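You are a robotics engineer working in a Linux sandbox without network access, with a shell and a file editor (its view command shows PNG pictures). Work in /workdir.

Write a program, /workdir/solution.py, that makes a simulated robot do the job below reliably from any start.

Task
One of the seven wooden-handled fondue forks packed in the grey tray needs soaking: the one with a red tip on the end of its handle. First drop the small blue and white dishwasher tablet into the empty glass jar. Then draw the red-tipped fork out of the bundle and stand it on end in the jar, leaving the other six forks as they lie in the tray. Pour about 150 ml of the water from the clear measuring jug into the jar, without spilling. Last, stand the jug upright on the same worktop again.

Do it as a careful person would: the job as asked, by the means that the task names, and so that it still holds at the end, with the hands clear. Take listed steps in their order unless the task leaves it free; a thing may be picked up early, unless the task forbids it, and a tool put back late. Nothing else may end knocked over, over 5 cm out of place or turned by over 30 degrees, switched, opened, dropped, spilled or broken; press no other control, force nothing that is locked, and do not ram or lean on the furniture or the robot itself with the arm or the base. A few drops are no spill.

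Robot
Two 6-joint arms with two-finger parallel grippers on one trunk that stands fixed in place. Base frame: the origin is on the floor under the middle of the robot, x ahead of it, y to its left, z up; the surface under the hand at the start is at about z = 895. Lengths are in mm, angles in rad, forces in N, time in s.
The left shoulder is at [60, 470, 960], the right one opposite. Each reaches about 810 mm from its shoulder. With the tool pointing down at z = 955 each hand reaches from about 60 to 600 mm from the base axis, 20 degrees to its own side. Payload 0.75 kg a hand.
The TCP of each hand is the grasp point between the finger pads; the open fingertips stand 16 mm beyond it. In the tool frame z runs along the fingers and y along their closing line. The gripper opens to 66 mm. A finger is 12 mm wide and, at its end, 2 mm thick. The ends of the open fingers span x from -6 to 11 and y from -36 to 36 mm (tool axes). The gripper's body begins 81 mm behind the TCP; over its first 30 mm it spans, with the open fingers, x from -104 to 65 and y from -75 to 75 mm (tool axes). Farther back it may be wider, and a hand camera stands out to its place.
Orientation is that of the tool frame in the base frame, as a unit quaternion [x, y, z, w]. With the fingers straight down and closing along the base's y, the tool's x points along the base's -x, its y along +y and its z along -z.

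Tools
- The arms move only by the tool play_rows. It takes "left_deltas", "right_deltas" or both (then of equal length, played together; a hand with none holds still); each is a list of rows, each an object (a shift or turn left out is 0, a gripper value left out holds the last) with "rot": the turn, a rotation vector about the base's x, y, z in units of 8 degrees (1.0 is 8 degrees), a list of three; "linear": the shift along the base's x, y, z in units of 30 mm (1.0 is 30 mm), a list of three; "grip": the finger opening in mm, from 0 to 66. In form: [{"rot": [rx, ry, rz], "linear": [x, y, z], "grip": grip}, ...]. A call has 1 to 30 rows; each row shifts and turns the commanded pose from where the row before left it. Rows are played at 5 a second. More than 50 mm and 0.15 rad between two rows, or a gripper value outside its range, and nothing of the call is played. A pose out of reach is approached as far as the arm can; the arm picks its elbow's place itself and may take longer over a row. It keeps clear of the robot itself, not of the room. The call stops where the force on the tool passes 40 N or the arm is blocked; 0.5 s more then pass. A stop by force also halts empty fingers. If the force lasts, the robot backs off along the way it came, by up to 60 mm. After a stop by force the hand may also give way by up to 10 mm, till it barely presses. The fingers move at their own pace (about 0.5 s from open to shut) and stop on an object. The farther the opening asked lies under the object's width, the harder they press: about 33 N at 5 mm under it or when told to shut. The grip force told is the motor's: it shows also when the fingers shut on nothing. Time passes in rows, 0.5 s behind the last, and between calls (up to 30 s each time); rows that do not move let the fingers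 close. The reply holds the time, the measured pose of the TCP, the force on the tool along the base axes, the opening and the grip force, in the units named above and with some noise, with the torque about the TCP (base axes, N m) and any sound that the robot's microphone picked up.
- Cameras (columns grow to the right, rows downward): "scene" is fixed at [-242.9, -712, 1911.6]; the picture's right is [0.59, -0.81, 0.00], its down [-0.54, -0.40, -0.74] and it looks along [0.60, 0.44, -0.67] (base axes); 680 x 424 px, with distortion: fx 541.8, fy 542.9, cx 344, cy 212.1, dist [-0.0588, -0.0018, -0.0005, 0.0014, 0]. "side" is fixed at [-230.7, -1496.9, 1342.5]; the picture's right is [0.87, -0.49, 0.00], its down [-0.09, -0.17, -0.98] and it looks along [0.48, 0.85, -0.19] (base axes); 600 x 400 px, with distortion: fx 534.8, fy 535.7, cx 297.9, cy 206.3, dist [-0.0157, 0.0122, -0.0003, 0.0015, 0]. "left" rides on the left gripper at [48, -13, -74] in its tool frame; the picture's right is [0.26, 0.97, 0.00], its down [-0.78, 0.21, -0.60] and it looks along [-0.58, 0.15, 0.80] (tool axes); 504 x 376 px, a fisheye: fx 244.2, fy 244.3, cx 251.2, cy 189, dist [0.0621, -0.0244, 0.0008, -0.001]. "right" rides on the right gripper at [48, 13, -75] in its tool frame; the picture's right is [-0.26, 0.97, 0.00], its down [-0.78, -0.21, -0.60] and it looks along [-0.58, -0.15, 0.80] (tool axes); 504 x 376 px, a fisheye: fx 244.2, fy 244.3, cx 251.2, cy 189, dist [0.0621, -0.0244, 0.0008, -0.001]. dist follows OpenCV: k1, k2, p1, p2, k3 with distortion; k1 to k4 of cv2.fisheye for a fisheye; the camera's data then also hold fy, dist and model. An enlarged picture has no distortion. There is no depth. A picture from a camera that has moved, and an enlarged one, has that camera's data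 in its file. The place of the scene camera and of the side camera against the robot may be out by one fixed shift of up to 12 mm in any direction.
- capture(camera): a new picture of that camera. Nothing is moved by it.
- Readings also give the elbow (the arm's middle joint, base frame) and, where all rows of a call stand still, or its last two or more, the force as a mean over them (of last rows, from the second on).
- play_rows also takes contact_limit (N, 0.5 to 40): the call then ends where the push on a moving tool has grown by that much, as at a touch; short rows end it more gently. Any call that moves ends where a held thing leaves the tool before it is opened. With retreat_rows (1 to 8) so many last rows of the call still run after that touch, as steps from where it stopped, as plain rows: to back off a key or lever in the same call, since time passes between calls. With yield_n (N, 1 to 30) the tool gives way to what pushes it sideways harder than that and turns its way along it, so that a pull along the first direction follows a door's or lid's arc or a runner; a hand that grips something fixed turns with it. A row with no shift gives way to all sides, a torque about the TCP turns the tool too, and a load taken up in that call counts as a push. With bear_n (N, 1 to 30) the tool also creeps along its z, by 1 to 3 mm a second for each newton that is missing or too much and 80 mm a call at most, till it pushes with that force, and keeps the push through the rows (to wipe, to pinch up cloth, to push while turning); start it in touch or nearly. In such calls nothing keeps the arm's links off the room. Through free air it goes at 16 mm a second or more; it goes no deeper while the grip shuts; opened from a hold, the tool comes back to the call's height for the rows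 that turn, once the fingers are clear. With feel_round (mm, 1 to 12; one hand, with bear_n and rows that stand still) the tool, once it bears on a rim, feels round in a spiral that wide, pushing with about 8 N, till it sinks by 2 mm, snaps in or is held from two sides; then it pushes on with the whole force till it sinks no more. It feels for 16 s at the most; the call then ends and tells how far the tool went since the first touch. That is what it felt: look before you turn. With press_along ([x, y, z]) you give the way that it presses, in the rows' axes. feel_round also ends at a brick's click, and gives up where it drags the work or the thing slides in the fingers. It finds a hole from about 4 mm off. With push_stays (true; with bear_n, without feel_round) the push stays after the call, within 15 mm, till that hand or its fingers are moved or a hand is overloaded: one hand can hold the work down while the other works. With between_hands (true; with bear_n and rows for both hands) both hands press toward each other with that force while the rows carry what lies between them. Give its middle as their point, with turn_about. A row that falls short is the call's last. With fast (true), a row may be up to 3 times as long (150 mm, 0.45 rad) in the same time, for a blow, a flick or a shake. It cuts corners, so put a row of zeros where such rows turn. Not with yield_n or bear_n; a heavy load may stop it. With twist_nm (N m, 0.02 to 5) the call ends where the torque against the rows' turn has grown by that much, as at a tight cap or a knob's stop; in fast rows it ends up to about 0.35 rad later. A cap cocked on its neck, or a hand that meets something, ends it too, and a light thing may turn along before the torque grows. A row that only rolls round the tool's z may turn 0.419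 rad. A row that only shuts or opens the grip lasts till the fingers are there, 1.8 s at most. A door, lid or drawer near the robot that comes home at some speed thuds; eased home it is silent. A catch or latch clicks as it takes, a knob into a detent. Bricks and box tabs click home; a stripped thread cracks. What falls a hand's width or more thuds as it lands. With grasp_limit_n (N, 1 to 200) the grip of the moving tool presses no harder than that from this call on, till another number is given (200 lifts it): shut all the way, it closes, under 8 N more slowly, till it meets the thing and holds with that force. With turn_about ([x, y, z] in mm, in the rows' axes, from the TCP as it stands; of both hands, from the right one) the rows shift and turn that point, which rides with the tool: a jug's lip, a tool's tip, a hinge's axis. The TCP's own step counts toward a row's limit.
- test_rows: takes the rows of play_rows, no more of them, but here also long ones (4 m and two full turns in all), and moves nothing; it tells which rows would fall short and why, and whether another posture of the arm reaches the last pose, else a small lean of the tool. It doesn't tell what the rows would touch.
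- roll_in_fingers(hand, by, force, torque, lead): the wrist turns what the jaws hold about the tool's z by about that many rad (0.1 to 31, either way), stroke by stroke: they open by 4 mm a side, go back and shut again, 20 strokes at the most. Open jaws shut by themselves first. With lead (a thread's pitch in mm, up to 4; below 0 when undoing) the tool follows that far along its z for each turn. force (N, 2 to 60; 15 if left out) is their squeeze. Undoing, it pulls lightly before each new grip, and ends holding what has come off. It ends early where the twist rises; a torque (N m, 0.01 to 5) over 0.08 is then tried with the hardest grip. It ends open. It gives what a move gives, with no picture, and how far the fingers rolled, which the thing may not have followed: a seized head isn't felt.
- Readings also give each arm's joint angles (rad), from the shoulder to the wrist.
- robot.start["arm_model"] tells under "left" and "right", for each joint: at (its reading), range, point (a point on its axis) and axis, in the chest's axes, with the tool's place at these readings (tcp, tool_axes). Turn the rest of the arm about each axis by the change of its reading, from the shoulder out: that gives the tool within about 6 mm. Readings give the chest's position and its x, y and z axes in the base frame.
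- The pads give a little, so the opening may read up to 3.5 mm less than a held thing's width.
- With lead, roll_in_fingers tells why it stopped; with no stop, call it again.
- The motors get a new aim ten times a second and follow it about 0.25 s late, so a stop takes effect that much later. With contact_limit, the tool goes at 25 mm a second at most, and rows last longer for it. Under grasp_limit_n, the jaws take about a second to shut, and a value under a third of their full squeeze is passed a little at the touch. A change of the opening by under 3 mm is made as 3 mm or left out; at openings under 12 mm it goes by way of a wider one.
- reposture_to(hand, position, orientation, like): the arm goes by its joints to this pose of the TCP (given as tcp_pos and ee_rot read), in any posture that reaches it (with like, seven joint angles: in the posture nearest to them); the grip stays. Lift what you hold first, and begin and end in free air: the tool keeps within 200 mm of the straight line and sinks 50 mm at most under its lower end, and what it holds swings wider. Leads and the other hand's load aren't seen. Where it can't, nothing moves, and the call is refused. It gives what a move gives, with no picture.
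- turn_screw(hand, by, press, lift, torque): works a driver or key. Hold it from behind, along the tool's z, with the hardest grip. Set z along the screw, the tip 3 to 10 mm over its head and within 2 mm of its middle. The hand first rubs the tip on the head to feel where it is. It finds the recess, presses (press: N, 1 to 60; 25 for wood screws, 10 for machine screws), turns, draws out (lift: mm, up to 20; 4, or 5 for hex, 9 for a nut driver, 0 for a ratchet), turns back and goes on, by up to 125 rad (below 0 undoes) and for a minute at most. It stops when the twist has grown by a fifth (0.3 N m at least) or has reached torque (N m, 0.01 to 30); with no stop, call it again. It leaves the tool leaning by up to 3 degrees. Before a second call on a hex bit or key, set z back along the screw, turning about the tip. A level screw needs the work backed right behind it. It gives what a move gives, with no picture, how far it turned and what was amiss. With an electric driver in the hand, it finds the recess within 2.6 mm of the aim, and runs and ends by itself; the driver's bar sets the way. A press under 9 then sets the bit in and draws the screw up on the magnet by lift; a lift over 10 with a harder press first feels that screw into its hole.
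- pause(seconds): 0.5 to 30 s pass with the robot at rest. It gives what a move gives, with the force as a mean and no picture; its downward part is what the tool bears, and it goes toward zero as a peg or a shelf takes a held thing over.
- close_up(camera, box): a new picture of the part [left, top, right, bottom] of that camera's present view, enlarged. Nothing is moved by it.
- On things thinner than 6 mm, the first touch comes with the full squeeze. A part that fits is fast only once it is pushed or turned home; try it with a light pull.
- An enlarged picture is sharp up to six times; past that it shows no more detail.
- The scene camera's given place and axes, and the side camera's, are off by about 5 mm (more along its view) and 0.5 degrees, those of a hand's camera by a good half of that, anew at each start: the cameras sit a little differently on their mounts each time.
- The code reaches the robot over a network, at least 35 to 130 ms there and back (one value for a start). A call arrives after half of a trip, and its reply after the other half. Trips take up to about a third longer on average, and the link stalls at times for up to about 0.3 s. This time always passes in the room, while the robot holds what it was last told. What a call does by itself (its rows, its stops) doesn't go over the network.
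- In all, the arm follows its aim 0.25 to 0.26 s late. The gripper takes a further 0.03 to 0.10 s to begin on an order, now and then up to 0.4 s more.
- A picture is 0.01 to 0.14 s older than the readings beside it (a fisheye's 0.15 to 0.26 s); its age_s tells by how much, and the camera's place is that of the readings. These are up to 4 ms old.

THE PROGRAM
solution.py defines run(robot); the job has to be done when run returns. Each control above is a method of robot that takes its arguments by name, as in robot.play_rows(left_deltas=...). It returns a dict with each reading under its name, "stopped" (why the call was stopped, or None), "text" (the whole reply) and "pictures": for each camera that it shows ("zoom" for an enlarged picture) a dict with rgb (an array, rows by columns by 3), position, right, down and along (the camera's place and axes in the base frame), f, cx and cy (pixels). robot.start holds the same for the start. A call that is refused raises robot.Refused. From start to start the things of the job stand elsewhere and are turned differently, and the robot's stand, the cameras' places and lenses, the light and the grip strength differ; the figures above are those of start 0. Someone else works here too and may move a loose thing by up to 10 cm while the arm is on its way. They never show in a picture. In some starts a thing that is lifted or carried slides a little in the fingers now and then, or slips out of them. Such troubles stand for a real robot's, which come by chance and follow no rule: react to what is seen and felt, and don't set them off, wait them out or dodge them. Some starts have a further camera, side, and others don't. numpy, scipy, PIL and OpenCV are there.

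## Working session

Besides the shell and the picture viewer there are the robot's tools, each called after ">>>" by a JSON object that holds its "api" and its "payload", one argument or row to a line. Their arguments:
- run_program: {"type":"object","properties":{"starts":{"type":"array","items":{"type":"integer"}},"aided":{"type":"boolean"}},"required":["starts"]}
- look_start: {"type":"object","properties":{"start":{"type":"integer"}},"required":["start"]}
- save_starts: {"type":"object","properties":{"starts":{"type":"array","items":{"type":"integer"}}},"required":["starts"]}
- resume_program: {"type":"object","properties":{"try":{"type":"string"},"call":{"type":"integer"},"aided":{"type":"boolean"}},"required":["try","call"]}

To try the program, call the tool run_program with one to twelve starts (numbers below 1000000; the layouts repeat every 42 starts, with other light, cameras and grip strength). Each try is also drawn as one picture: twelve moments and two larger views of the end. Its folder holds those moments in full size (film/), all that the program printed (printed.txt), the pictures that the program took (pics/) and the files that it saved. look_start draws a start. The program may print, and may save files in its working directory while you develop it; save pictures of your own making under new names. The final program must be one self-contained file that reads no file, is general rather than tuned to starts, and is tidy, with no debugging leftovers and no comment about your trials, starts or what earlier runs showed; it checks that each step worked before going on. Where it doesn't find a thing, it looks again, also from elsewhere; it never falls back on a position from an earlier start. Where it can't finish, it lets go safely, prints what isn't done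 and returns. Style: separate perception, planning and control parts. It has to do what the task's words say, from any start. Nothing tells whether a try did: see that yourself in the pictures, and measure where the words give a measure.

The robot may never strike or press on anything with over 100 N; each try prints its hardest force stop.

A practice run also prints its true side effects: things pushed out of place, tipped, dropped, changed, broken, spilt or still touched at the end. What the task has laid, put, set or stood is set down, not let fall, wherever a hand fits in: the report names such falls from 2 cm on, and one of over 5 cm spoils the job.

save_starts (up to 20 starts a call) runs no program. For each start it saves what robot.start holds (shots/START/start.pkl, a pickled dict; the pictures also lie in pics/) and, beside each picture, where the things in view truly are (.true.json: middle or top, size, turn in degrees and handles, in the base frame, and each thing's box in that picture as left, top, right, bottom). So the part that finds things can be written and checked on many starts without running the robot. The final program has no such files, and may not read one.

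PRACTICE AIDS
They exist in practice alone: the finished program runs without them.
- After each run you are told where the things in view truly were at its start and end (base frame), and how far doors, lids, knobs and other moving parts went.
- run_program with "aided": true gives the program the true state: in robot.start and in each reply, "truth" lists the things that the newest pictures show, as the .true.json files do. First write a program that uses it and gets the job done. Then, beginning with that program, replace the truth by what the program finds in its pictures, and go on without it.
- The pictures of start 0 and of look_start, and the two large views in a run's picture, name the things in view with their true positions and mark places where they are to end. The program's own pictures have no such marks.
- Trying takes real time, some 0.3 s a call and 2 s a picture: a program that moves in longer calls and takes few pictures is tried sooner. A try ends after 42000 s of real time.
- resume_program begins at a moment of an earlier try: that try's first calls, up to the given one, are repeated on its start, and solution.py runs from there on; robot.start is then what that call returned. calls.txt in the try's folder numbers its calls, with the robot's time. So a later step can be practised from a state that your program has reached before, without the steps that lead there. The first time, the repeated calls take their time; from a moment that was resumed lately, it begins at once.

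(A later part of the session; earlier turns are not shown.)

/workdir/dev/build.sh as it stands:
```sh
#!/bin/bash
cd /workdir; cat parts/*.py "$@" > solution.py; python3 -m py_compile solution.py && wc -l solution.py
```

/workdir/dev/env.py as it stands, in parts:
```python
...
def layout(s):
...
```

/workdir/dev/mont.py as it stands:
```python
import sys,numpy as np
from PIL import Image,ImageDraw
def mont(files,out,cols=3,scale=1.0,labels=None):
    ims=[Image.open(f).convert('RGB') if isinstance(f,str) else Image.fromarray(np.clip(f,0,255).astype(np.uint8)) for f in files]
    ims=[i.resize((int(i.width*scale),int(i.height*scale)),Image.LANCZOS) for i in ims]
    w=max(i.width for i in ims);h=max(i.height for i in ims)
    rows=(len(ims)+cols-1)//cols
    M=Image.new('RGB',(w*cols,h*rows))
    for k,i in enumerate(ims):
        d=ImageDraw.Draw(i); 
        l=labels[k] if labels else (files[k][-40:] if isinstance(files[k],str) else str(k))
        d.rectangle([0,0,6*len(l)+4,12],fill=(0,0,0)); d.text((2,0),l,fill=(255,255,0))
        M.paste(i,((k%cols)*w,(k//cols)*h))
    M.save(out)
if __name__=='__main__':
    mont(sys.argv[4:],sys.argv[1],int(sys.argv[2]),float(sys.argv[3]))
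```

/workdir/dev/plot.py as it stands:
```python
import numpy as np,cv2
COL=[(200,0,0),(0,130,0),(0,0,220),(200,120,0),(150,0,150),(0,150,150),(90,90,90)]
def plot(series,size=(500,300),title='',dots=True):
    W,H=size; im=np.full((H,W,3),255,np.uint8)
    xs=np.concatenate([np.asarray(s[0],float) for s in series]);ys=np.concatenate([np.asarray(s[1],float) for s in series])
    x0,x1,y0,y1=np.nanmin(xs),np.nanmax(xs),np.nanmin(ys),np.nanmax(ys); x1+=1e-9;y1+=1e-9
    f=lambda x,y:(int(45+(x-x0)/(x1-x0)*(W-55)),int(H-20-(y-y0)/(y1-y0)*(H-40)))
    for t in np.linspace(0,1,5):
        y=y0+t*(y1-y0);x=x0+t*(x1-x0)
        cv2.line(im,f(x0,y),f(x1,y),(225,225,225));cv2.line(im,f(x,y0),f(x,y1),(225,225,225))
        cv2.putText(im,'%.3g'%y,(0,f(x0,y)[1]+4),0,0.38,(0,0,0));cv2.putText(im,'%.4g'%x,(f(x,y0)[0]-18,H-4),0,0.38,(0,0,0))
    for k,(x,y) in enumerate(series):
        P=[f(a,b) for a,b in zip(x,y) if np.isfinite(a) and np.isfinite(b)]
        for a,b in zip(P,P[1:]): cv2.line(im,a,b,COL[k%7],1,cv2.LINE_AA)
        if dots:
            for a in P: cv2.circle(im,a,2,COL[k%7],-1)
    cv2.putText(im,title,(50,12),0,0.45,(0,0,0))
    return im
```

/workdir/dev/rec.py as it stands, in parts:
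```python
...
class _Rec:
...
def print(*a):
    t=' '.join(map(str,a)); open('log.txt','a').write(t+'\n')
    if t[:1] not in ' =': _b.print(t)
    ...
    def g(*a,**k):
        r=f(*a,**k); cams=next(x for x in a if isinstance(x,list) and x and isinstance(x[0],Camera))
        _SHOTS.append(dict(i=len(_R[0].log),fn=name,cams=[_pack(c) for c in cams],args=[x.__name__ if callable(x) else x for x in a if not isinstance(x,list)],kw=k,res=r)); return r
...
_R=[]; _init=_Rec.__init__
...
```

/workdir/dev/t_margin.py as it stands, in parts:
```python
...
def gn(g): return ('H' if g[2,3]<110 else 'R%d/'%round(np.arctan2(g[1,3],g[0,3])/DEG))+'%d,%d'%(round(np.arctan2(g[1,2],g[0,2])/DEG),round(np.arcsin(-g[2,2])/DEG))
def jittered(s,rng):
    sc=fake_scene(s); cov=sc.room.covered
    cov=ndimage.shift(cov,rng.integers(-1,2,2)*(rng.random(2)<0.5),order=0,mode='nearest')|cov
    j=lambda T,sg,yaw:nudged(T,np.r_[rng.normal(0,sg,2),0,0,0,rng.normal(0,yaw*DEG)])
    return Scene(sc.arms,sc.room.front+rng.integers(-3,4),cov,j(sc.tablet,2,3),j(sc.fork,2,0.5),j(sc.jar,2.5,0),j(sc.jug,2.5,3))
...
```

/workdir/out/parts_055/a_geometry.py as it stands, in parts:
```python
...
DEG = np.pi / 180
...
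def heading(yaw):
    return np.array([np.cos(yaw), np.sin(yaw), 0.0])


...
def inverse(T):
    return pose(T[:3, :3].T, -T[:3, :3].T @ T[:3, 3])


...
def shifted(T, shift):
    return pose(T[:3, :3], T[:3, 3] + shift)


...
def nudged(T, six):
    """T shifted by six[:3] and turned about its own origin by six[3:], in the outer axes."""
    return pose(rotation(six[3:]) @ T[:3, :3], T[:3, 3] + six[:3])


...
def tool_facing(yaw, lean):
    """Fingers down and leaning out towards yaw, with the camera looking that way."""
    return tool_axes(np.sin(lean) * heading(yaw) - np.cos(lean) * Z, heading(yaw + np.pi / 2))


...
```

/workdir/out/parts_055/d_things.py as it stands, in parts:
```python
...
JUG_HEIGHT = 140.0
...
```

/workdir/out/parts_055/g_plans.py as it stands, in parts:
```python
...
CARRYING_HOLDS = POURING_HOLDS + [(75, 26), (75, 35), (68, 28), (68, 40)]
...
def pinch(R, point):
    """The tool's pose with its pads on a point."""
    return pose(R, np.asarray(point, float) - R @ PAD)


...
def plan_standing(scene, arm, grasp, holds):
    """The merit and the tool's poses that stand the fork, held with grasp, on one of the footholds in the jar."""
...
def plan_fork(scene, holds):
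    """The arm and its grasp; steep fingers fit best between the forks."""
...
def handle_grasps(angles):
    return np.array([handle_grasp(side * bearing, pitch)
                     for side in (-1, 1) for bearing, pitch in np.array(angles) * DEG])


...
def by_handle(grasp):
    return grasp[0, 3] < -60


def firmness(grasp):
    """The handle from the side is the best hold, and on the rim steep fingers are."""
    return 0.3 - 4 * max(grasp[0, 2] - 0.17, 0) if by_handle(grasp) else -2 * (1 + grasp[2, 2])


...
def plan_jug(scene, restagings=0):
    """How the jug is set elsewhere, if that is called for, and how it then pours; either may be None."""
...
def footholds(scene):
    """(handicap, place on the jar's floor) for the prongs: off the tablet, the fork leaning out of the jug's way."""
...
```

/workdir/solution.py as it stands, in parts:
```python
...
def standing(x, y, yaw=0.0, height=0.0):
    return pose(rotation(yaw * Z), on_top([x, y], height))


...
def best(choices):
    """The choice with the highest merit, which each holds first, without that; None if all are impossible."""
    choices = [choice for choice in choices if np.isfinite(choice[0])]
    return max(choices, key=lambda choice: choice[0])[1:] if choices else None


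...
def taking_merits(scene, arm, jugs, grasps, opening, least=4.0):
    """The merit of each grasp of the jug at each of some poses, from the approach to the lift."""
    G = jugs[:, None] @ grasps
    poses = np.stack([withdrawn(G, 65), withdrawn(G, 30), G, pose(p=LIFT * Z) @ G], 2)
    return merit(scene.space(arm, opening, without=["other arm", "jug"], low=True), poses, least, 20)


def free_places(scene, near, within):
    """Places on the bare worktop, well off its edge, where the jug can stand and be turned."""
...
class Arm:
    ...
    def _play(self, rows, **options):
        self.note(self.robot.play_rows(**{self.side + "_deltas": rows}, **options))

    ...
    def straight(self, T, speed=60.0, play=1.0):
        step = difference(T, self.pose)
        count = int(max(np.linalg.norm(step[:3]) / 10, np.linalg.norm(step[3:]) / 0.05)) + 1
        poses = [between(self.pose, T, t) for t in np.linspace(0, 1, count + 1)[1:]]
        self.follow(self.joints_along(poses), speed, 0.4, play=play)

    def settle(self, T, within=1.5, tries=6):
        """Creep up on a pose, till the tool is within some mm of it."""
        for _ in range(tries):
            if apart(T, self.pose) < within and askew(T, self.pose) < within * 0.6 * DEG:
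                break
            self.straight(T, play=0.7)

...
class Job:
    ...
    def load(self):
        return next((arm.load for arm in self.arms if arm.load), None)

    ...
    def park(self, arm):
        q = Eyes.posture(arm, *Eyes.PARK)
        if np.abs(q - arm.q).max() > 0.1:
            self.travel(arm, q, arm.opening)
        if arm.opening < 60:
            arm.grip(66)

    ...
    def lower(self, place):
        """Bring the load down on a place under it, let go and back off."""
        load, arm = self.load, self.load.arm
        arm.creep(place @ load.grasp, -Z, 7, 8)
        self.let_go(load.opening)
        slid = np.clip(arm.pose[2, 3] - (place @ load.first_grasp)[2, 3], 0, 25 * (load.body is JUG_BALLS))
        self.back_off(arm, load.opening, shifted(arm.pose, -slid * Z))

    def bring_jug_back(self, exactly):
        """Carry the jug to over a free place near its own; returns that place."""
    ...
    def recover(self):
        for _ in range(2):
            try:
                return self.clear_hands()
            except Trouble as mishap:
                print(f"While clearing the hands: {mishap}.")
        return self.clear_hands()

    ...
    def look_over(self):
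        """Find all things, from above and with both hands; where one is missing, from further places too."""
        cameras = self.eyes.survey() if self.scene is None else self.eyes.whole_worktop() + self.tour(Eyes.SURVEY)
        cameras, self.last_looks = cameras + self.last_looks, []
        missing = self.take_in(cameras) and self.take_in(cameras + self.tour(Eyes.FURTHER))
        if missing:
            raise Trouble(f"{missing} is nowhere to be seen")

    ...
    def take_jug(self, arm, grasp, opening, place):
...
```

View /workdir/out/p1348b.png

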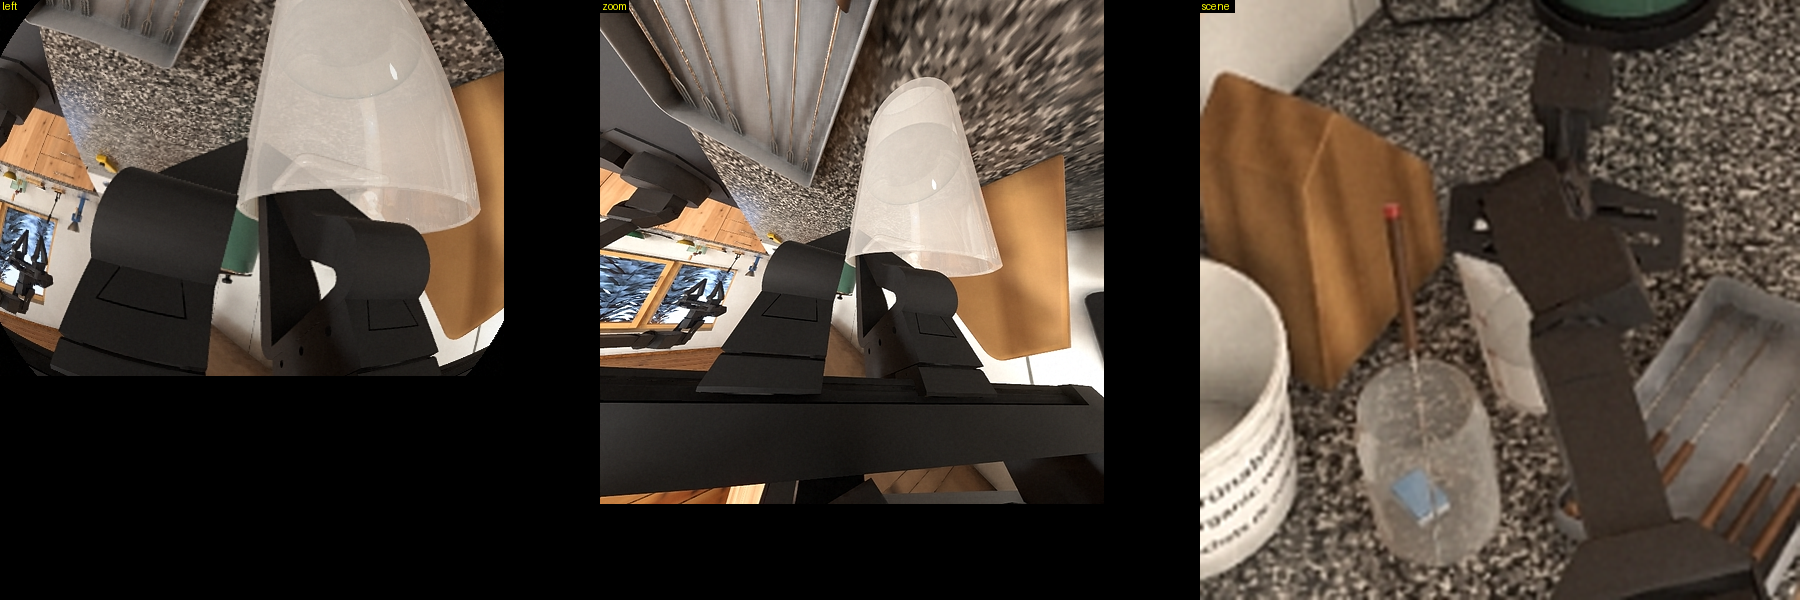

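```bash
cd /workdir && cat > exp/probe3.py <<'EOF'
def run(robot):
    for k in range(9):
        r = robot.play_rows(left_deltas=[{"linear": [0, 0, 0.3]}, {}])
        c = robot.capture(camera="scene")
        j = [t for t in c.get("truth", []) if t["name"] == "measuring jug"]
        print(r["time"], r["left_tcp_pos"], r["left_grip_width"], r["stopped"], [(t["centre"], t["tilt"], t["yaw"]) for t in j])
        if r["stopped"]:
            break
EOF
cp exp/probe3.py solution.py; grep -n -A8 "^def pinch\|^def tool_facing" parts/*.py | head -40; cat dev/t_margin.py dev/env.py
```

```text
parts/a_geometry.py:102:def tool_facing(yaw, lean):
parts/a_geometry.py-103-    """Fingers down and leaning out towards yaw, with the camera looking that way."""
parts/a_geometry.py-104-    return tool_axes(np.sin(lean) * heading(yaw) - np.cos(lean) * Z, heading(yaw + np.pi / 2))
parts/a_geometry.py-105-
parts/a_geometry.py-106-
parts/a_geometry.py-107-class Kinematics:
parts/a_geometry.py-108-    """One arm: waist, shoulder, elbow and a spherical wrist, measured off the robot's arm model."""
parts/a_geometry.py-109-
parts/a_geometry.py-110-    def __init__(self, model, chest):
--
parts/g_plans.py:72:def pinch(R, point):
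parts/g_plans.py-73-    """The tool's pose with its pads on a point."""
parts/g_plans.py-74-    return pose(R, np.asarray(point, float) - R @ PAD)
parts/g_plans.py-75-
parts/g_plans.py-76-
parts/g_plans.py-77-def backed(T, distance):
parts/g_plans.py-78-    return shifted(T, -distance * T[:3, 2])
parts/g_plans.py-79-
parts/g_plans.py-80-
"""Planner margins: every layout with jittered things; prints what fails."""
exec(open('/workdir/dev/env.py').read())
import time
if os.environ.get("OLD"): POURING_HOLDS.append((90,40)); CARRYING_HOLDS.append((90,40))
def gn(g): return ('H' if g[2,3]<110 else 'R%d/'%round(np.arctan2(g[1,3],g[0,3])/DEG))+'%d,%d'%(round(np.arctan2(g[1,2],g[0,2])/DEG),round(np.arcsin(-g[2,2])/DEG))
def jittered(s,rng):
    sc=fake_scene(s); cov=sc.room.covered
    cov=ndimage.shift(cov,rng.integers(-1,2,2)*(rng.random(2)<0.5),order=0,mode='nearest')|cov
    j=lambda T,sg,yaw:nudged(T,np.r_[rng.normal(0,sg,2),0,0,0,rng.normal(0,yaw*DEG)])
    return Scene(sc.arms,sc.room.front+rng.integers(-3,4),cov,j(sc.tablet,2,3),j(sc.fork,2,0.5),j(sc.jar,2.5,0),j(sc.jug,2.5,3))
for s in (map(int,sys.argv[1:]) if sys.argv[1:] else range(42)):
    rng=np.random.default_rng(s); outs=[]; t=time.time()
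    for n in range(int(os.environ.get('N',5))):
        sc=jittered(s,rng); out=''
        if plan_tablet(sc) is None: out+='NOTABLET '
        sc.tablet_in_jar=np.r_[rng.uniform(-14,14,2),0]; holds=footholds(sc)
        p=plan_fork(sc,holds)
        if p is None: outs.append(out+'NOFORK'); continue
        poses=plan_standing(sc,*p,holds)[1]; sc.fork_in_jar=inverse(sc.jar)@poses[3]@inverse(p[1])
        out+='[%d] '%round(np.arctan2(*sc.fork_in_jar[1::-1,3])/DEG)
        for k in range(4):
            r,p=plan_jug(sc,k)
            if r is None: break
            out+='%s%s>'%(r[0].side[0],gn(r[1])); sc.jug=nudged(r[3],np.r_[rng.normal(0,3,2),0,0,0,rng.normal(0,4*DEG)])
        outs.append(out+('NOPOUR' if p is None else p.arm.side[0]+gn(p.grasp)+' %.1f'%p.worth))
    print(s,' | '.join(outs),'%.0fs'%(time.time()-t),flush=True)
import sys,glob,pickle,json,os
import numpy as np
np.set_printoptions(suppress=True,linewidth=160,precision=2)
sys.path.insert(0,'/workdir/dev')
for _f in sorted(glob.glob('/workdir/parts/*.py')): exec(compile(open(_f).read(),_f,'exec'))
from mont import mont
from plot import plot
def start_of(s): return pickle.load(open(f'/workdir/shots/{s}/start.pkl','rb'))
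_st=start_of(0)
KIN={h:Kinematics(_st['arm_model'][h],np.array(_st['chest position'],float)) for h in('left','right')}
def load_rec(run):
    log=pickle.load(open(f'/workdir/runs/{run}/rec.pkl','rb'))
    for n,k,r in log:
        for p in r.get('pictures',{}).values(): p['rgb']=cv2.imdecode(p['rgb'],1)
    return log
def cam_of(d):
    c=Camera.__new__(Camera); c.screens=NO_BALLS; c.__dict__.update(d); c.rgb=c.rgb.astype(np.float32); return c
def views(run): return [cam_of(d) for d in pickle.load(open(f'/workdir/runs/{run}/views.pkl','rb'))]
SURVEYS=[42,85,129,176,227,273,317,361,409,459]
def layout(s):
    th={}
    for k in (s%42,s%42+42,s%42+84):
      for f in glob.glob(f'/workdir/shots/{k}/pics/*.true.json'):
        for t in json.load(open(f))['things']:
            if t['name']=='right worktop' or 'centre' in t: th.setdefault(t['name'],[]).append(t)
    L={}; g=lambda n:th[n][0]
    t=g('dishwasher tablet'); L['tablet']=np.r_[t['centre'][:2],t['yaw']*DEG]
    L['jar']=np.array(g('empty jar')['centre'][:2])
    t=g('measuring jug'); L['jug']=np.r_[np.array(t['centre'][:2])+23.5*heading(t['yaw']*DEG)[:2],t['yaw']*DEG]
    L['fork']=np.array(g('fondue fork')['centre'][:2]); L['tray']=L['fork']-[0,3]
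    w=g('right worktop')['top']; L['x0']=w[0]-200; L['dy']=w[1]+250
    return L
class Replay:
    """Plays a recorded try back to the code, offline."""
    class Refused(Exception): pass
    class End(BaseException): pass
    def __init__(s,run): s.log=load_rec(run); s.start=s.log[0][2]; s.i=0
    def __getattr__(s,n):
        def f(**k):
            s.i+=1
            if s.i>=len(s.log): raise Replay.End()
            e=s.log[s.i]; assert e[0]==n,(s.i,e[0],n); s.last=e[2]; return e[2]
        return f
class FakeArm:
    held=NO_BALLS; burdened=False
    def __init__(s,h):
        s.side=h; s.kinematics=KIN[h]; s.mount=inverse(pose(Rotation.from_quat(_st[h+'_ee_rot']).as_matrix(),_st[h+'_tcp_pos']))@Camera(_st['pictures'][h]).T
        s.q=Eyes.posture(s,*Eyes.PARK)
def fake_scene(s):
    L=layout(s); front,cov=pickle.load(open('/workdir/runs/018_start459/room.pkl','rb')); c=map_cells(10); R=layout(459)
    cov=cov&~((c[...,0]<front+330)&(c[...,1]<R['dy']+320))&(np.linalg.norm(c-R['jug'][:2]-[30,-10],axis=-1)>85)
    cov=ndimage.shift(cov,[round((L['x0']-280)/10),round((L['dy']+100)/10)],order=0,mode='nearest')
    cov|=(np.abs(c-L['tray'])<[83,128]).all(-1)
    way=np.array([0,-np.cos(7*DEG),-np.sin(7*DEG)])
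    return Scene([FakeArm('right'),FakeArm('left')],L['x0'],cov,standing(*L['tablet']+[0,0,np.pi/2],7),pose(tool_axes(way,Z),np.r_[L['fork'],917]-123*way),standing(*L['jar']),standing(*L['jug']))
def spy(run,*fns):
    for s in pickle.load(open(f'/workdir/runs/{run}/spy.pkl','rb')):
        if not fns or s['fn'] in fns:
            s['cams']=[cam_of(dict(d,rgb=cv2.imdecode(d['rgb'],1))) for d in s['cams']]; yield s
def lines(c,sets):
    im=np.ascontiguousarray(c.rgb.clip(0,255).astype(np.uint8))
    for shape,T,col in sets:
        P=apply(T,shape(apply(inverse(T),c.position))); v=c.shows(P.mean(1))
        for a,b in c.project(P[v]): cv2.line(im,tuple(np.round(a*16).astype(int)),tuple(np.round((a+(b-a)*0.5)*16).astype(int)),col,1,cv2.LINE_AA,4)
    return im
def scene_from(cams,dropped=True):
    import io,contextlib
    j=Job.__new__(Job); j.arms=[FakeArm('right'),FakeArm('left')]; j.tablet_dropped=dropped; j.scene=None; j.stood=None; j.levels=[]; j.water=None
    with contextlib.redirect_stdout(io.StringIO()): j.take_in(cams)
    return j.scene
def all_looks(*pats):
    """(name, start, cameras) of recorded look-overs."""
    for p in pats or ('018','032','033','034'):
        for d in sorted(glob.glob(f'/workdir/runs/{p}*')):
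            run=d.split('/')[-1]; s=int(run.split('start')[1])
            if os.path.exists(d+'/views.pkl'): yield run,s,views(run)
            elif os.path.exists(d+'/spy.pkl'):
                for x in spy(run,'find_vessels'): yield run+':%d'%x['i'],s,x['cams']
```

>>> {"api": "resume_program", "payload": {
  "try": "058_start1348",
  "call": 217,
  "aided": true
}}

```text
start 1348: the program ran to its end; ended at 409 s after 8 calls; force stops 0; side effects: spilled 10 ml or g; something was spilt; picture: runs/061_start1348/film.png
truly, at the start (base frame, mm): dishwasher tablet middle [314.0, 191.0, 902.0], turned -151.0 degrees; empty jar middle [476.0, 150.0, 957.0], turned -113.0 degrees; fondue fork middle [320.0, 3.0, 916.0], turned -90.0 degrees; empty jar top [476.0, 150.0, 901.0], turned -113.0 degrees; measuring jug middle [501.0, 5.0, 965.0], turned 160.0 degrees; right worktop top [430.0, -300.0, 895.0], turned -90.0 degrees; fondue fork middle [299.0, 3.0, 916.0], turned -90.0 degrees; fondue fork middle [341.0, 3.0, 916.0], turned -90.0 degrees; thermometer button middle [316.0, -632.0, 917.0], slid to -0.0 (shut 0.0, open 5.0); probe thermometer middle [352.0, -731.0, 904.0], turned -160.0 degrees; kettle switch middle [553.0, -488.0, 933.0], turned to 0.0 degrees (shut 0.0, open 14.0); kettle lid middle [651.0, -435.0, 1110.0], turned to -0.0 degrees (shut 0.0, open 82.0); tap spout middle [605.0, 640.0, 1033.0], turned to 0.0 degrees (shut -25.0, open 55.0); kettle middle [650.0, -463.0, 1009.0], turned -90.0 degrees; top utensil drawer middle [445.0, -555.0, 796.0], slid to 0.0 (shut 0.0, open 410.0); kettle base middle [650.0, -432.0, 906.0], turned -90.0 degrees
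truly, at the end (base frame, mm): dishwasher tablet middle [492.0, 149.0, 908.0], turned -112.0 degrees; empty jar middle [476.0, 150.0, 957.0], turned -113.0 degrees; fondue fork middle [491.0, 130.0, 1008.0], turned 127.0 degrees; empty jar top [476.0, 150.0, 901.0], turned -113.0 degrees; measuring jug middle [464.0, -2.0, 968.0], turned -75.0 degrees; right worktop top [430.0, -300.0, 895.0], turned -90.0 degrees; fondue fork middle [291.0, 3.0, 916.0], turned -91.0 degrees; fondue fork middle [334.0, 2.0, 916.0], turned -91.0 degrees; fondue fork middle [375.0, 1.0, 916.0], turned -92.0 degrees; fondue fork middle [354.0, 2.0, 916.0], turned -92.0 degrees; fork tray middle [304.0, 1.0, 910.0], turned -2.0 degrees; fondue fork middle [271.0, 3.0, 916.0], turned -92.0 degrees; wooden block middle [660.0, 15.0, 1005.0], turned -90.0 degrees; fondue fork middle [249.0, 4.0, 916.0], turned -92.0 degrees; top cutlery drawer middle [445.0, 25.0, 796.0], slid to 0.0 (shut 0.0, open 410.0); thermometer button middle [316.0, -632.0, 917.0], slid to -0.0 (shut 0.0, open 5.0)
truly, parts that move: thermometer button slides from 0 (shut) to 5 (open) mm: -0 at the start, -0 to -0 on the way, -0 at the end; kettle switch turns from 0 (shut) to 14 (open) degrees: 0 at the start, 0 to 0 on the way, 0 at the end; kettle lid turns from 0 (shut) to 82 (open) degrees: -0 at the start, -0 to -0 on the way, -0 at the end; tap spout turns from -25 (shut) to 55 (open) degrees: 0 at the start, 0 to 0 on the way, 0 at the end; top utensil drawer slides from 0 (shut) to 410 (open) mm: 0 at the start, 0 to 0 on the way, 0 at the end; top cutlery drawer slides from 0 (shut) to 410 (open) mm: 0 at the start, 0 to 0 on the way, 0 at the end
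405.4 [441.4, -3.1, 1051.0] 5.8 None [([497.0, -2.0, 987.0], 3, 155.0)]
406.6 [441.7, -3.3, 1064.6] 5.8 None [([498.0, -2.0, 1001.0], 3, 155.0)]
407.8 [442.2, -3.7, 1081.9] 6.2 None [([470.0, -27.0, 969.0], 3, 152.0)]
409.1 [442.0, -4.1, 1088.0] 0.0 stopped in row 1 (left hand): the held thing left the tool; the commanded pose is now the measured one [([470.0, -1.0, 968.0], 4, -104.0)]
```

```bash
cd /workdir && cp out/solution_056.py solution.py && md5sum solution.py
```

```text
91c6a3f56b3746f83b69cda6dec54b45  solution.py
```

```bash
cd /workdir && export OMP_NUM_THREADS=1 && nproc
cat > dev/t_rim.py <<'EOF'
"""Which rim holds are open to the planner, by lean."""
src=open('/workdir/dev/t_margin.py').read().split("for s in (map")[0]; exec(src)
def rims(leans):
    def f():
        grasps=[]
        for place in np.array([40,65,90,115,140,-40,-65,-90,-115,-140])*DEG:
            for side in (-1,1):
                for lean in np.array(leans)*DEG:
                    R=tool_facing(place+side*np.pi/2,lean)
                    grasps.append(shifted(pinch(R,46*heading(place)+(JUG_HEIGHT-10)*Z),14*R[:,2]))
        return np.array(grasps)
    return f
old_f=firmness
def new_f(grasp): return old_f(grasp) if by_handle(grasp) else -0.1-1.6*max(np.arccos(-grasp[2,2])/DEG-20,0)**2/400
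for s in map(int,sys.argv[1:]):
    for n in range(2):
        outs=[]
        for leans,f in (((20,40),old_f),((20,30,40),new_f)):
            rim_grasps=rims(leans); firmness=f; rng=np.random.default_rng(s+100*n); t=time.time()
            sc=jittered(s,rng); out=''
            sc.tablet_in_jar=np.r_[rng.uniform(-14,14,2),0]; holds=footholds(sc)
            p=plan_fork(sc,holds)
            if p is None: outs.append('NOFORK'); continue
            poses=plan_standing(sc,*p,holds)[1]; sc.fork_in_jar=inverse(sc.jar)@poses[3]@inverse(p[1])
            for k in range(4):
                r,p=plan_jug(sc,k)
                if r is None: break
                out+='%s%s>'%(r[0].side[0],gn(r[1])); sc.jug=nudged(r[3],np.r_[rng.normal(0,3,2),0,0,0,rng.normal(0,4*DEG)])
            outs.append(out+('NOPOUR' if p is None else p.arm.side[0]+gn(p.grasp)+' %.1f'%p.worth)+' %.0fs'%(time.time()-t))
            if 'R' not in out and len(outs)==1: break
        print(s,' || '.join(outs),flush=True)
EOF
seq 0 41 | timeout 560 xargs -P $(nproc) -n 1 python3 dev/t_rim.py > out/t_rim.txt 2>&1; sort -n out/t_rim.txt | grep '||'; wc -l out/t_rim.txt
```

```text
1
0 rR-97/-180,50>lH90,20 4.6 7s || rR-97/-180,50>lH90,20 4.6 7s
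0 rR-97/-180,50>lH90,20 5.0 9s || rR-47/-130,60>rH90,20 4.5 7s
1 rR-122/155,50>rH-100,20 5.6 7s || rH100,20>rH-100,20 5.6 7s
1 rR47/130,50>rH90,30 5.6 6s || rR47/130,50>rH90,30 5.6 6s
2 rR72/155,50>rH90,20 5.8 12s || rR-47/-130,60>rH90,20 5.8 15s
2 rR72/155,50>rH90,20 5.9 19s || rR-47/-130,60>rH90,20 5.9 22s
4 lR47/130,50>lH-80,40 5.3 5s || rH-100,20>lH80,30 4.4 5s
4 lR47/130,50>lH90,20 5.8 6s || lR47/130,50>lH90,20 5.8 6s
7 rR-72/-155,50>lH90,30 5.7 9s || rR72/155,60>lH90,30 5.7 9s
7 rR72/155,50>lH90,20 5.8 8s || rR-72/-155,60>lH90,20 5.8 9s
14 rR-147/130,50>rH80,30 5.5 10s || rR-122/155,60>rH80,30 5.5 10s
14 rR47/130,50>rH-100,20 5.7 11s || rR-122/155,60>rH-100,20 5.7 11s
15 rR-122/155,50>lH100,20 5.6 5s || rR-122/155,50>lH100,20 5.6 5s
19 rR-72/-155,50>lH80,40 5.1 9s || rR-72/-155,50>lH80,40 5.1 9s
19 rR-72/-155,50>lH80,40 5.7 10s || rR-72/-155,50>lH80,40 5.7 10s
20 rR-71/-155,70>rH90,30 5.6 12s || rR46/130,70>rH90,30 5.6 7s
41 out/t_rim.txt
```

```bash
cd /workdir && cat exp/e20.py; cat dev/summ2.py | head -30; grep -h "opening \[" runs/05[05]*/log.txt | head -0; python3 - <<'EOF'
exec(open('/workdir/dev/env.py').read())
for s in range(42):
    L=layout(s); print(s,L['x0'],L['jug'][:2].round(),round(L['jug'][2]/DEG),L['jar'],L['tray'],end=' | ' if s%2==0 else '\n')
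EOF
```

```text
def run(robot):
    job=Job(robot); job.look_over()
    for b,p in ((90,40),(100,30),(100,20),(90,40),(100,30)):
        sc=job.scene; J=sc.jug
        o=best([(taking_merits(sc,a,J[None],g[None],30)[0,0],a,g) for a in sc.arms for g in handle_grasps([(b,p)])])
        if o is None: print('hold',b,p,'no'); continue
        arm,g=o
        try:
            job.take_jug(arm,g,30,J)
            print('hold',b,p,arm.side,'opening',arm.opening,'askew',round(askew(job.load.grasp,g)/DEG,1),(job.load.grasp[:3,3]-g[:3,3]).round(1))
            job.put_down(True)
        except Trouble as e: print('hold',b,p,e); job.recover()
        job.look_over()
import pickle,json,glob,os,numpy as np
for s in sorted(int(x) for x in os.listdir('shots')):
    st=pickle.load(open(f'shots/{s}/start.pkl','rb'))
    th={}
    for f in glob.glob(f'shots/{s}/pics/*.true.json'):
        for t in json.load(open(f))['things']:
            if 'centre' in t: th.setdefault(t['name'],{})[tuple(t['centre'])]=t
    def g(n):
        if n not in th: return None
        t=list(th[n].values())[0]
        return '%4d %4d %4d'%(t['centre'][0],t['centre'][1],t.get('yaw'))
    f=list(th.get('fondue fork',{}).values())
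    j=list(th['measuring jug'].values())[0] if 'measuring jug' in th else None
    print('%2d'%s,'S' if 'side' in st['pictures'] else '-','cam',st['pictures']['scene']['position'].round().astype(int),'tab',g('dishwasher tablet'),'jar',g('empty jar'),'jug',g('measuring jug'),'tray',g('fork tray'),'fork',(f[0]['centre'][:2],f[0]['yaw']) if f else None, 'L',np.round(st['left_tcp_pos']).astype(int)[1:],'R',np.round(st['right_tcp_pos']).astype(int)[1:], j['size'] if j and j['size']!=[143,96,140] else '')
0 280.0 [ 576. -169.] -165 [394. 157.] [ 370. -173.] | 1 280.0 [ 625. -237.] -118 [499.  21.] [ 370. -243.]
2 230.0 [ 577. -228.] -174 [298.  22.] [ 320. -286.] | 3 230.0 [ 485. -140.] -81 [477.  44.] [320. -97.]
4 230.0 [479.  13.] 160 [476. 150.] [320.   0.] | 5 280.0 [ 616. -188.] -9 [440. -12.] [ 370. -268.]
6 230.0 [ 528. -204.] -88 [451.  23.] [ 320. -261.] | 7 280.0 [ 593. -218.] -177 [477. 105.] [ 370. -220.]
8 280.0 [536.  90.] 79 [517. 230.] [370.  76.] | 9 230.0 [532. -45.] -22 [390. 238.] [320.  28.]
10 280.0 [ 518. -222.] 175 [455.  58.] [ 370. -149.] | 11 230.0 [ 474. -151.] -95 [470. 121.] [ 320. -126.]
12 230.0 [ 596. -236.] -30 [404. -22.] [ 320. -311.] | 13 230.0 [ 565. -163.] -20 [486.  76.] [320. -87.]
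14 230.0 [ 520. -174.] -92 [485.  12.] [ 320. -159.] | 15 280.0 [ 559. -110.] -86 [534.  83.] [ 370. -163.]
16 230.0 [ 604. -200.] 32 [373. 139.] [ 366. -180.] | 17 230.0 [ 576. -214.] 63 [479. -27.] [ 320. -303.]
18 280.0 [ 662. -156.] -4 [509. 155.] [ 406. -130.] | 19 230.0 [488. -24.] -162 [390. 229.] [320.  19.]
20 230.0 [ 519. -286.] -166 [ 468. -109.] [ 320. -315.] | 21 230.0 [ 580. -236.] 172 [340. -58.] [ 320. -364.]
22 230.0 [ 527. -105.] -21 [464.  48.] [ 320. -144.] | 23 230.0 [ 625. -266.] -13 [293.  44.] [ 320. -241.]
24 280.0 [533.  14.] -79 [440. 282.] [370.  72.] | 25 230.0 [ 466. -353.] 95 [ 518. -173.] [ 320. -349.]
26 280.0 [ 583. -220.] 13 [437.  44.] [ 370. -268.] | 27 230.0 [611. -75.] -14 [486. 137.] [ 320. -145.]
28 230.0 [487. -73.] -118 [485. 155.] [320. -23.] | 29 330.0 [635.  12.] 6 [490. 223.] [420.  13.]
30 230.0 [ 547. -225.] 6 [409. 122.] [ 320. -131.] | 31 230.0 [534.  35.] 12 [487. 182.] [320. -80.]
32 230.0 [483. -67.] -100 [390. 138.] [320. -72.] | 33 230.0 [490. -61.] 103 [471.  88.] [320. -25.]
34 230.0 [ 520. -122.] 180 [435.  25.] [ 320. -229.] | 35 230.0 [504. -21.] 69 [459. 134.] [320.  24.]
36 230.0 [ 530. -157.] 86 [390. 161.] [320. -49.] | 37 280.0 [567. -23.] 7 [527. 147.] [370. -38.]
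38 230.0 [ 482. -114.] 152 [387. 147.] [ 320. -181.] | 39 280.0 [ 606. -185.] -2 [394.  13.] [ 370. -287.]
40 230.0 [ 471. -105.] 168 [496.  38.] [320. -81.] | 41 230.0 [ 481. -179.] 100 [422. 269.] [320. -83.]
```

```bash
cd /workdir && cat > exp/e21.py <<'EOF'

def _rim(place,side,lean):
    R=tool_facing(place*DEG+side*np.pi/2,lean*DEG)
    return shifted(pinch(R,46*heading(place*DEG)+(JUG_HEIGHT-10)*Z),14*R[:,2])
def _truth(robot):
    t=[t for t in robot.capture(camera='scene').get('truth',[]) if t['name']=='measuring jug']
    return t[0] if t else None
def _bench(robot):
    job=Job(robot); job.look_over(); print('water',round(job.water))
    todo=[(p,s,l) for l in (40,30,20) for s in (1,-1) for p in (40,65,90,115,140) if l>20 or (s==1 and p in(65,115))]
    for n in range(27):
        sc=job.scene; J=sc.jug
        if not todo: break
        names=[(c,m) for c in todo for m in (1,-1)]; G=np.array([_rim(m*c[0],m*c[1],c[2]) for c,m in names])
        o=best([(w+0.02*names[k][0][2],a,k) for a in sc.arms for k,w in enumerate(taking_merits(sc,a,J[None],G,30)[0])])
        if o is None: print('none left in reach',todo); break
        arm,k=o; g=G[k]; c=names[k][0]; todo.remove(c)
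        rest=G[[i for i in range(len(G)) if names[i][0]!=c]]
        spots=free_places(sc,np.array([sc.room.front+230,-330.]),60)
        jugs=np.array([standing(*p,y) for p in spots for y in np.arange(0,360,30)*DEG])
        ok=taking_merits(sc,arm,jugs,g[None],30)[:,0]; jugs=jugs[ok>0.3] if (ok>0.3).any() else J[None]
        place=jugs[np.argmax((taking_merits(sc,sc.arms[0],jugs,rest,30)>0.3).sum(1))] if len(rest) else J
        try:
            job.take_jug(arm,g,30,place); t=_truth(robot)
            out='hold %s m%d %s lifted: open %.1f tilt %s'%(c,names[k][1],arm.side,arm.opening,t and t['tilt'])
            place=job.bring_jug_back(True); t=_truth(robot); out+=' | carried: %.1f %s'%(arm.opening,t and t['tilt'])
            near=shifted(place,22*Z)@job.load.grasp; arm.straight(near); arm.settle(near,3,2); t0=_truth(robot); arm.holding=False
            for f in (22,15,10,7):
                arm._play([{'grip':0.}]+[{}]*5,grasp_limit_n=f); t=_truth(robot)
                if t and t0:
                    d=np.linalg.norm(np.subtract(t['centre'],t0['centre'])); out+=' | %dN %.1f t%s d%.0f'%(f,arm.opening,t['tilt'],d)
                    if d>5: break
            arm._play([{'grip':0.}]+[{}]*3,grasp_limit_n=200)
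            print(out); job.lower(place); job.park(arm)
            t=_truth(robot)
            if t is None or t['tilt']>20: print('tipped'); break
            yaw=t['yaw']*DEG; sc.jug=standing(*(np.array(t['centre'][:2])+23.5*heading(yaw)[:2]),yaw)
            if n==0: job.look_over()
        except Trouble as e: print('hold',c,e); job.recover(); job.look_over()
def run(robot):
    _R.append(type('L',(),{'log':[]})); robot.log=[]
    _bench(robot)
EOF
sed -n '/^def print/,/^    if t\[:1\]/p' dev/rec.py > /tmp/pr.py; (echo; echo "import builtins as _b"; cat /tmp/pr.py; echo "_R=[]") > /tmp/pre.py
sed -i 's/^    _R.append(type.*$/    robot=type("W",(),{"log":[],"__getattr__":lambda s,n,r=robot:getattr(r,n)})()/' exp/e21.py
bash dev/build.sh /tmp/pre.py exp/e21.py; tail -4 solution.py
```

```text
2610 solution.py
        except Trouble as e: print('hold',c,e); job.recover(); job.look_over()
def run(robot):
    robot=type("W",(),{"log":[],"__getattr__":lambda s,n,r=robot:getattr(r,n)})()
    _bench(robot)
```

>>> {"api": "run_program", "payload": {
  "starts": [9],
  "aided": true
}}

```text
start 9: the program ran to its end; ended at 51 s after 26 calls; force stops 0; side effects: none; picture: runs/062_start9/film.png
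truly, at the start (base frame, mm): dishwasher tablet middle [282.0, 208.0, 902.0], turned -57.0 degrees; empty jar middle [390.0, 238.0, 957.0], turned -90.0 degrees; fondue fork middle [320.0, 31.0, 916.0], turned -90.0 degrees; empty jar top [390.0, 238.0, 901.0], turned -90.0 degrees; measuring jug middle [510.0, -36.0, 965.0], turned -22.0 degrees; right worktop top [430.0, -300.0, 895.0], turned -90.0 degrees; fondue fork middle [299.0, 31.0, 916.0], turned -90.0 degrees; fondue fork middle [341.0, 31.0, 916.0], turned -90.0 degrees; thermometer button middle [316.0, -632.0, 917.0], slid to -0.0 (shut 0.0, open 5.0); probe thermometer middle [352.0, -731.0, 904.0], turned -160.0 degrees; kettle switch middle [553.0, -488.0, 933.0], turned to 0.0 degrees (shut 0.0, open 14.0); kettle lid middle [651.0, -435.0, 1110.0], turned to -0.0 degrees (shut 0.0, open 82.0); tap spout middle [605.0, 640.0, 1033.0], turned to 0.0 degrees (shut -25.0, open 55.0); kettle middle [650.0, -463.0, 1009.0], turned -90.0 degrees; top utensil drawer middle [445.0, -555.0, 796.0], slid to 0.0 (shut 0.0, open 410.0); kettle base middle [650.0, -432.0, 906.0], turned -90.0 degrees
truly, at the end (base frame, mm): dishwasher tablet middle [282.0, 208.0, 902.0], turned -57.0 degrees; empty jar middle [390.0, 238.0, 957.0], turned -90.0 degrees; fondue fork middle [320.0, 31.0, 916.0], turned -90.0 degrees; empty jar top [390.0, 238.0, 901.0], turned -90.0 degrees; measuring jug middle [510.0, -36.0, 965.0], turned -22.0 degrees; right worktop top [430.0, -300.0, 895.0], turned -90.0 degrees; fondue fork middle [299.0, 31.0, 916.0], turned -90.0 degrees; fondue fork middle [341.0, 31.0, 916.0], turned -90.0 degrees; thermometer button middle [316.0, -632.0, 917.0], slid to -0.0 (shut 0.0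, open 5.0); probe thermometer middle [352.0, -731.0, 904.0], turned -160.0 degrees; cooker front left knob middle [230.0, -920.0, 857.0], turned to 180.0 degrees (shut 180.0, open 0.0)
truly, parts that move: thermometer button slides from 0 (shut) to 5 (open) mm: -0 at the start, -0 to -0 on the way, -0 at the end; kettle switch turns from 0 (shut) to 14 (open) degrees: 0 at the start, 0 to 0 on the way, 0 at the end; kettle lid turns from 0 (shut) to 82 (open) degrees: -0 at the start, -0 to -0 on the way, -0 at the end; tap spout turns from -25 (shut) to 55 (open) degrees: 0 at the start, 0 to 0 on the way, 0 at the end; top utensil drawer slides from 0 (shut) to 410 (open) mm: 0 at the start, 0 to 0 on the way, 0 at the end; cooker front left knob turns from 180 (shut) to 0 (open) degrees: 180 at the start, 180 to 180 on the way, 180 at the end; kitchen tap lever turns from 0 (shut) to 32 (open) degrees: -0 at the start, -0 to -0 on the way, -0 at the end; top cutlery drawer slides from 0 (shut) to 410 (open) mm: 0 at the start, 0 to 0 on the way, 0 at the end
water 237
none left in reach [(40, 1, 40), (65, 1, 40), (90, 1, 40), (115, 1, 40), (140, 1, 40), (40, -1, 40), (65, -1, 40), (90, -1, 40), (115, -1, 40), (140, -1, 40), (40, 1, 30), (65, 1, 30), (90, 1, 30), (115, 1, 30), (140, 1, 30), (40, -1, 30), (65, -1, 30), (90, -1, 30), (115, -1, 30), (140, -1, 30), (65, 1, 20), (115, 1, 20)]
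```

```bash
cd /workdir && cp out/solution_056.py solution.py && md5sum solution.py && grep "opening\|missed" runs/062_start9/log.txt | tr '\n' ' '
```

```text
91c6a3f56b3746f83b69cda6dec54b45  solution.py
```

```bash
cd /workdir && python3 - <<'EOF'
s=open('exp/e21.py').read()
s=s.replace("""        if o is None: print('none left in reach',todo); break
        arm,k=o; g=G[k]; c=names[k][0]; todo.remove(c)
""","""        if o is None:
            spare+=1; H=np.concatenate([rim_grasps(),handle_grasps(CARRYING_HOLDS)])
            o=best([(w+firmness(H[k]),a,H[k]) for a in sc.arms for k,w in enumerate(taking_merits(sc,a,J[None],H,30)[0])])
            if o is None or spare>4: print('none left in reach',todo); break
            arm,g=o; c='spare'; k=0
        else:
            arm,k=o; g=G[k]; c=names[k][0]; todo.remove(c)
""").replace("    for n in range(27):","    spare=0\n    for n in range(27):").replace("-330.]),60)","-350.]),90)")
open('exp/e21.py','w').write(s)
EOF
bash dev/build.sh /tmp/pre.py exp/e21.py
```

```text
2616 solution.py
```

>>> {"api": "run_program", "payload": {
  "starts": [1344],
  "aided": true
}}

```text
start 1344: the program ran to its end; ended at 1545 s after 1157 calls; force stops 0; side effects: spilled 6 ml or g; something was spilt; picture: runs/063_start1344/film.png
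truly, at the start (base frame, mm): dishwasher tablet middle [302.0, 86.0, 902.0], turned 83.0 degrees; empty jar middle [394.0, 157.0, 957.0], turned -179.0 degrees; fondue fork middle [370.0, -170.0, 916.0], turned -90.0 degrees; empty jar top [394.0, 157.0, 901.0], turned -179.0 degrees; measuring jug middle [599.0, -163.0, 965.0], turned -165.0 degrees; right worktop top [480.0, -250.0, 895.0], turned -90.0 degrees; fondue fork middle [349.0, -170.0, 916.0], turned -90.0 degrees; fondue fork middle [391.0, -170.0, 916.0], turned -90.0 degrees; thermometer button middle [366.0, -582.0, 917.0], slid to -0.0 (shut 0.0, open 5.0); probe thermometer middle [402.0, -681.0, 904.0], turned -160.0 degrees; kettle switch middle [603.0, -438.0, 933.0], turned to 0.0 degrees (shut 0.0, open 14.0); fork tray middle [370.0, -173.0, 910.0], turned 0.0 degrees; kettle lid middle [701.0, -385.0, 1110.0], turned to -0.0 degrees (shut 0.0, open 82.0); top utensil drawer middle [495.0, -505.0, 796.0], slid to 0.0 (shut 0.0, open 410.0); fondue fork middle [307.0, -170.0, 916.0], turned -90.0 degrees; fondue fork middle [328.0, -170.0, 916.0], turned -90.0 degrees
truly, at the end (base frame, mm): dishwasher tablet middle [302.0, 86.0, 902.0], turned 83.0 degrees; empty jar middle [394.0, 157.0, 957.0], turned -179.0 degrees; fondue fork middle [379.0, -136.0, 916.0], turned -80.0 degrees; empty jar top [394.0, 157.0, 901.0], turned -179.0 degrees; measuring jug middle [397.0, -434.0, 965.0], turned 7.0 degrees; right worktop top [480.0, -250.0, 895.0], turned -90.0 degrees; fondue fork middle [359.0, -139.0, 916.0], turned -80.0 degrees; fondue fork middle [399.0, -132.0, 916.0], turned -80.0 degrees; thermometer button middle [366.0, -582.0, 917.0], slid to -0.0 (shut 0.0, open 5.0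); probe thermometer middle [402.0, -681.0, 904.0], turned -160.0 degrees; cooker front left knob middle [280.0, -870.0, 857.0], turned to 180.0 degrees (shut 180.0, open 0.0); cooker back left knob middle [280.0, -974.0, 857.0], turned to 180.0 degrees (shut 180.0, open 0.0)
truly, parts that move: thermometer button slides from 0 (shut) to 5 (open) mm: -0 at the start, -0 to -0 on the way, -0 at the end; kettle switch turns from 0 (shut) to 14 (open) degrees: 0 at the start, 0 to 0 on the way, 0 at the end; kettle lid turns from 0 (shut) to 82 (open) degrees: -0 at the start, -0 to -0 on the way, -0 at the end; top utensil drawer slides from 0 (shut) to 410 (open) mm: 0 at the start, 0 to 0 on the way, 0 at the end; cooker front left knob turns from 180 (shut) to 0 (open) degrees: 180 at the start, 180 to 180 on the way, 180 at the end; cooker back left knob turns from 180 (shut) to 0 (open) degrees: 180 at the start, 180 to 180 on the way, 180 at the end; tap spout turns from -25 (shut) to 55 (open) degrees: 0 at the start, 0 to 0 on the way, 0 at the end; top cutlery drawer slides from 0 (shut) to 410 (open) mm: 0 at the start, 0 to 0 on the way, 0 at the end
3.0 t10 d2 | 10N 3.5 t11 d5
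hold (40, 1, 40) m-1 right lifted: open 5.4 tilt 1 | carried: 5.4 1 | 22N 5.7 t1 d2 | 15N 5.7 t1 d2 | 10N 6.2 t6 d10
hold (90, 1, 40) m1 right lifted: open 4.3 tilt 8 | carried: 3.5 12 | 22N 3.8 t12 d1 | 15N 4.3 t9 d7
hold (115, 1, 40) m1 right lifted: open 4.1 tilt 7 | carried: 3.5 10 | 22N 3.5 t10 d2 | 15N 3.8 t10 d4 | 10N 4.9 t10 d10
hold (40, -1, 40) m1 right lifted: open 6.8 tilt 4 | carried: 6.8 1 | 22N 7.0 t2 d2 | 15N 7.0 t2 d4 | 10N 7.0 t12 d21
hold (140, 1, 40) m1 right lifted: open 6.8 tilt 2 | carried: 6.8 1 | 22N 5.7 t5 d1 | 15N 5.7 t5 d3 | 10N 6.2 t7 d5
hold (65, -1, 40) m1 right lifted: open 4.3 tilt 6 | carried: 4.3 9 | 22N 4.3 t9 d2 | 15N 4.9 t7 d6
hold (115, -1, 40) m-1 right lifted: open 5.4 tilt 2 | carried: 5.4 1 | 22N 5.4 t2 d2 | 15N 5.4 t2 d2 | 10N 5.9 t9 d11
hold (90, -1, 40) m1 right lifted: open 4.1 tilt 4 | carried: 4.1 8 | 22N 4.3 t7 d3 | 15N 4.6 t6 d6
hold (140, -1, 40) m-1 right lifted: open 5.7 tilt 1 | carried: 5.7 1 | 22N 5.9 t1 d1 | 15N 5.9 t1 d3 | 10N 6.2 t5 d7
hold (40, 1, 30) m-1 right lifted: open 3.5 tilt 2 | carried: 3.5 2 | 22N 3.8 t2 d0 | 15N 3.8 t2 d1 | 10N 4.9 t9 d12
hold (65, 1, 30) m-1 right lifted: open 4.3 tilt 5 | carried: 4.3 9 | 22N 4.6 t9 d2 | 15N 4.6 t8 d2 | 10N 6.2 t4 d15
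hold (90, 1, 30) m1 right lifted: open 5.4 tilt 2 | carried: 5.4 1 | 22N 5.7 t2 d2 | 15N 5.7 t2 d3 | 10N 5.7 t3 d4 | 7N 6.2 t5 d6
hold (115, 1, 30) m1 right lifted: open 5.7 tilt 3 | carried: 5.7 1 | 22N 5.9 t1 d1 | 15N 5.9 t1 d2 | 10N 6.2 t4 d4 | 7N 6.5 t9 d8
hold (140, 1, 30) m1 right lifted: open 5.1 tilt 4 | carried: 5.1 0 | 22N 5.1 t0 d1 | 15N 5.1 t1 d2 | 10N 5.7 t7 d6
hold (40, -1, 30) the right arm was stopped in row 8 (right hand): the held thing left the tool; the commanded pose is now the measured one
hold (65, 1, 20) the right arm was stopped in row 7 (right hand): the held thing left the tool; the commanded pose is now the measured one
hold (115, 1, 20) m-1 right lifted: open 4.3 tilt 5 | carried: 4.3 11 | 22N 4.6 t9 d1 | 15N 5.1 t3 d6
hold (140, -1, 30) m-1 right lifted: open 4.6 tilt 3 | carried: 4.6 2 | 22N 4.9 t1 d1 | 15N 4.9 t2 d2 | 10N 5.1 t6 d6
hold (65, -1, 30) m1 right lifted: open 5.7 tilt 3 | carried: 5.7 0 | 22N 5.7 t1 d2 | 15N 5.7 t1 d2 | 10N 6.2 t7 d11
hold (90, -1, 30) m1 right lifted: open 4.6 tilt 5 | carried: 4.6 5 | 22N 4.6 t4 d1 | 15N 4.9 t4 d2 | 10N 5.9 t5 d14
hold (115, -1, 30) m1 right lifted: open 3.5 tilt 3 | carried: 3.5 2 | 22N 3.8 t2 d1 | 15N 3.8 t2 d1 | 10N 4.9 t8 d13
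```

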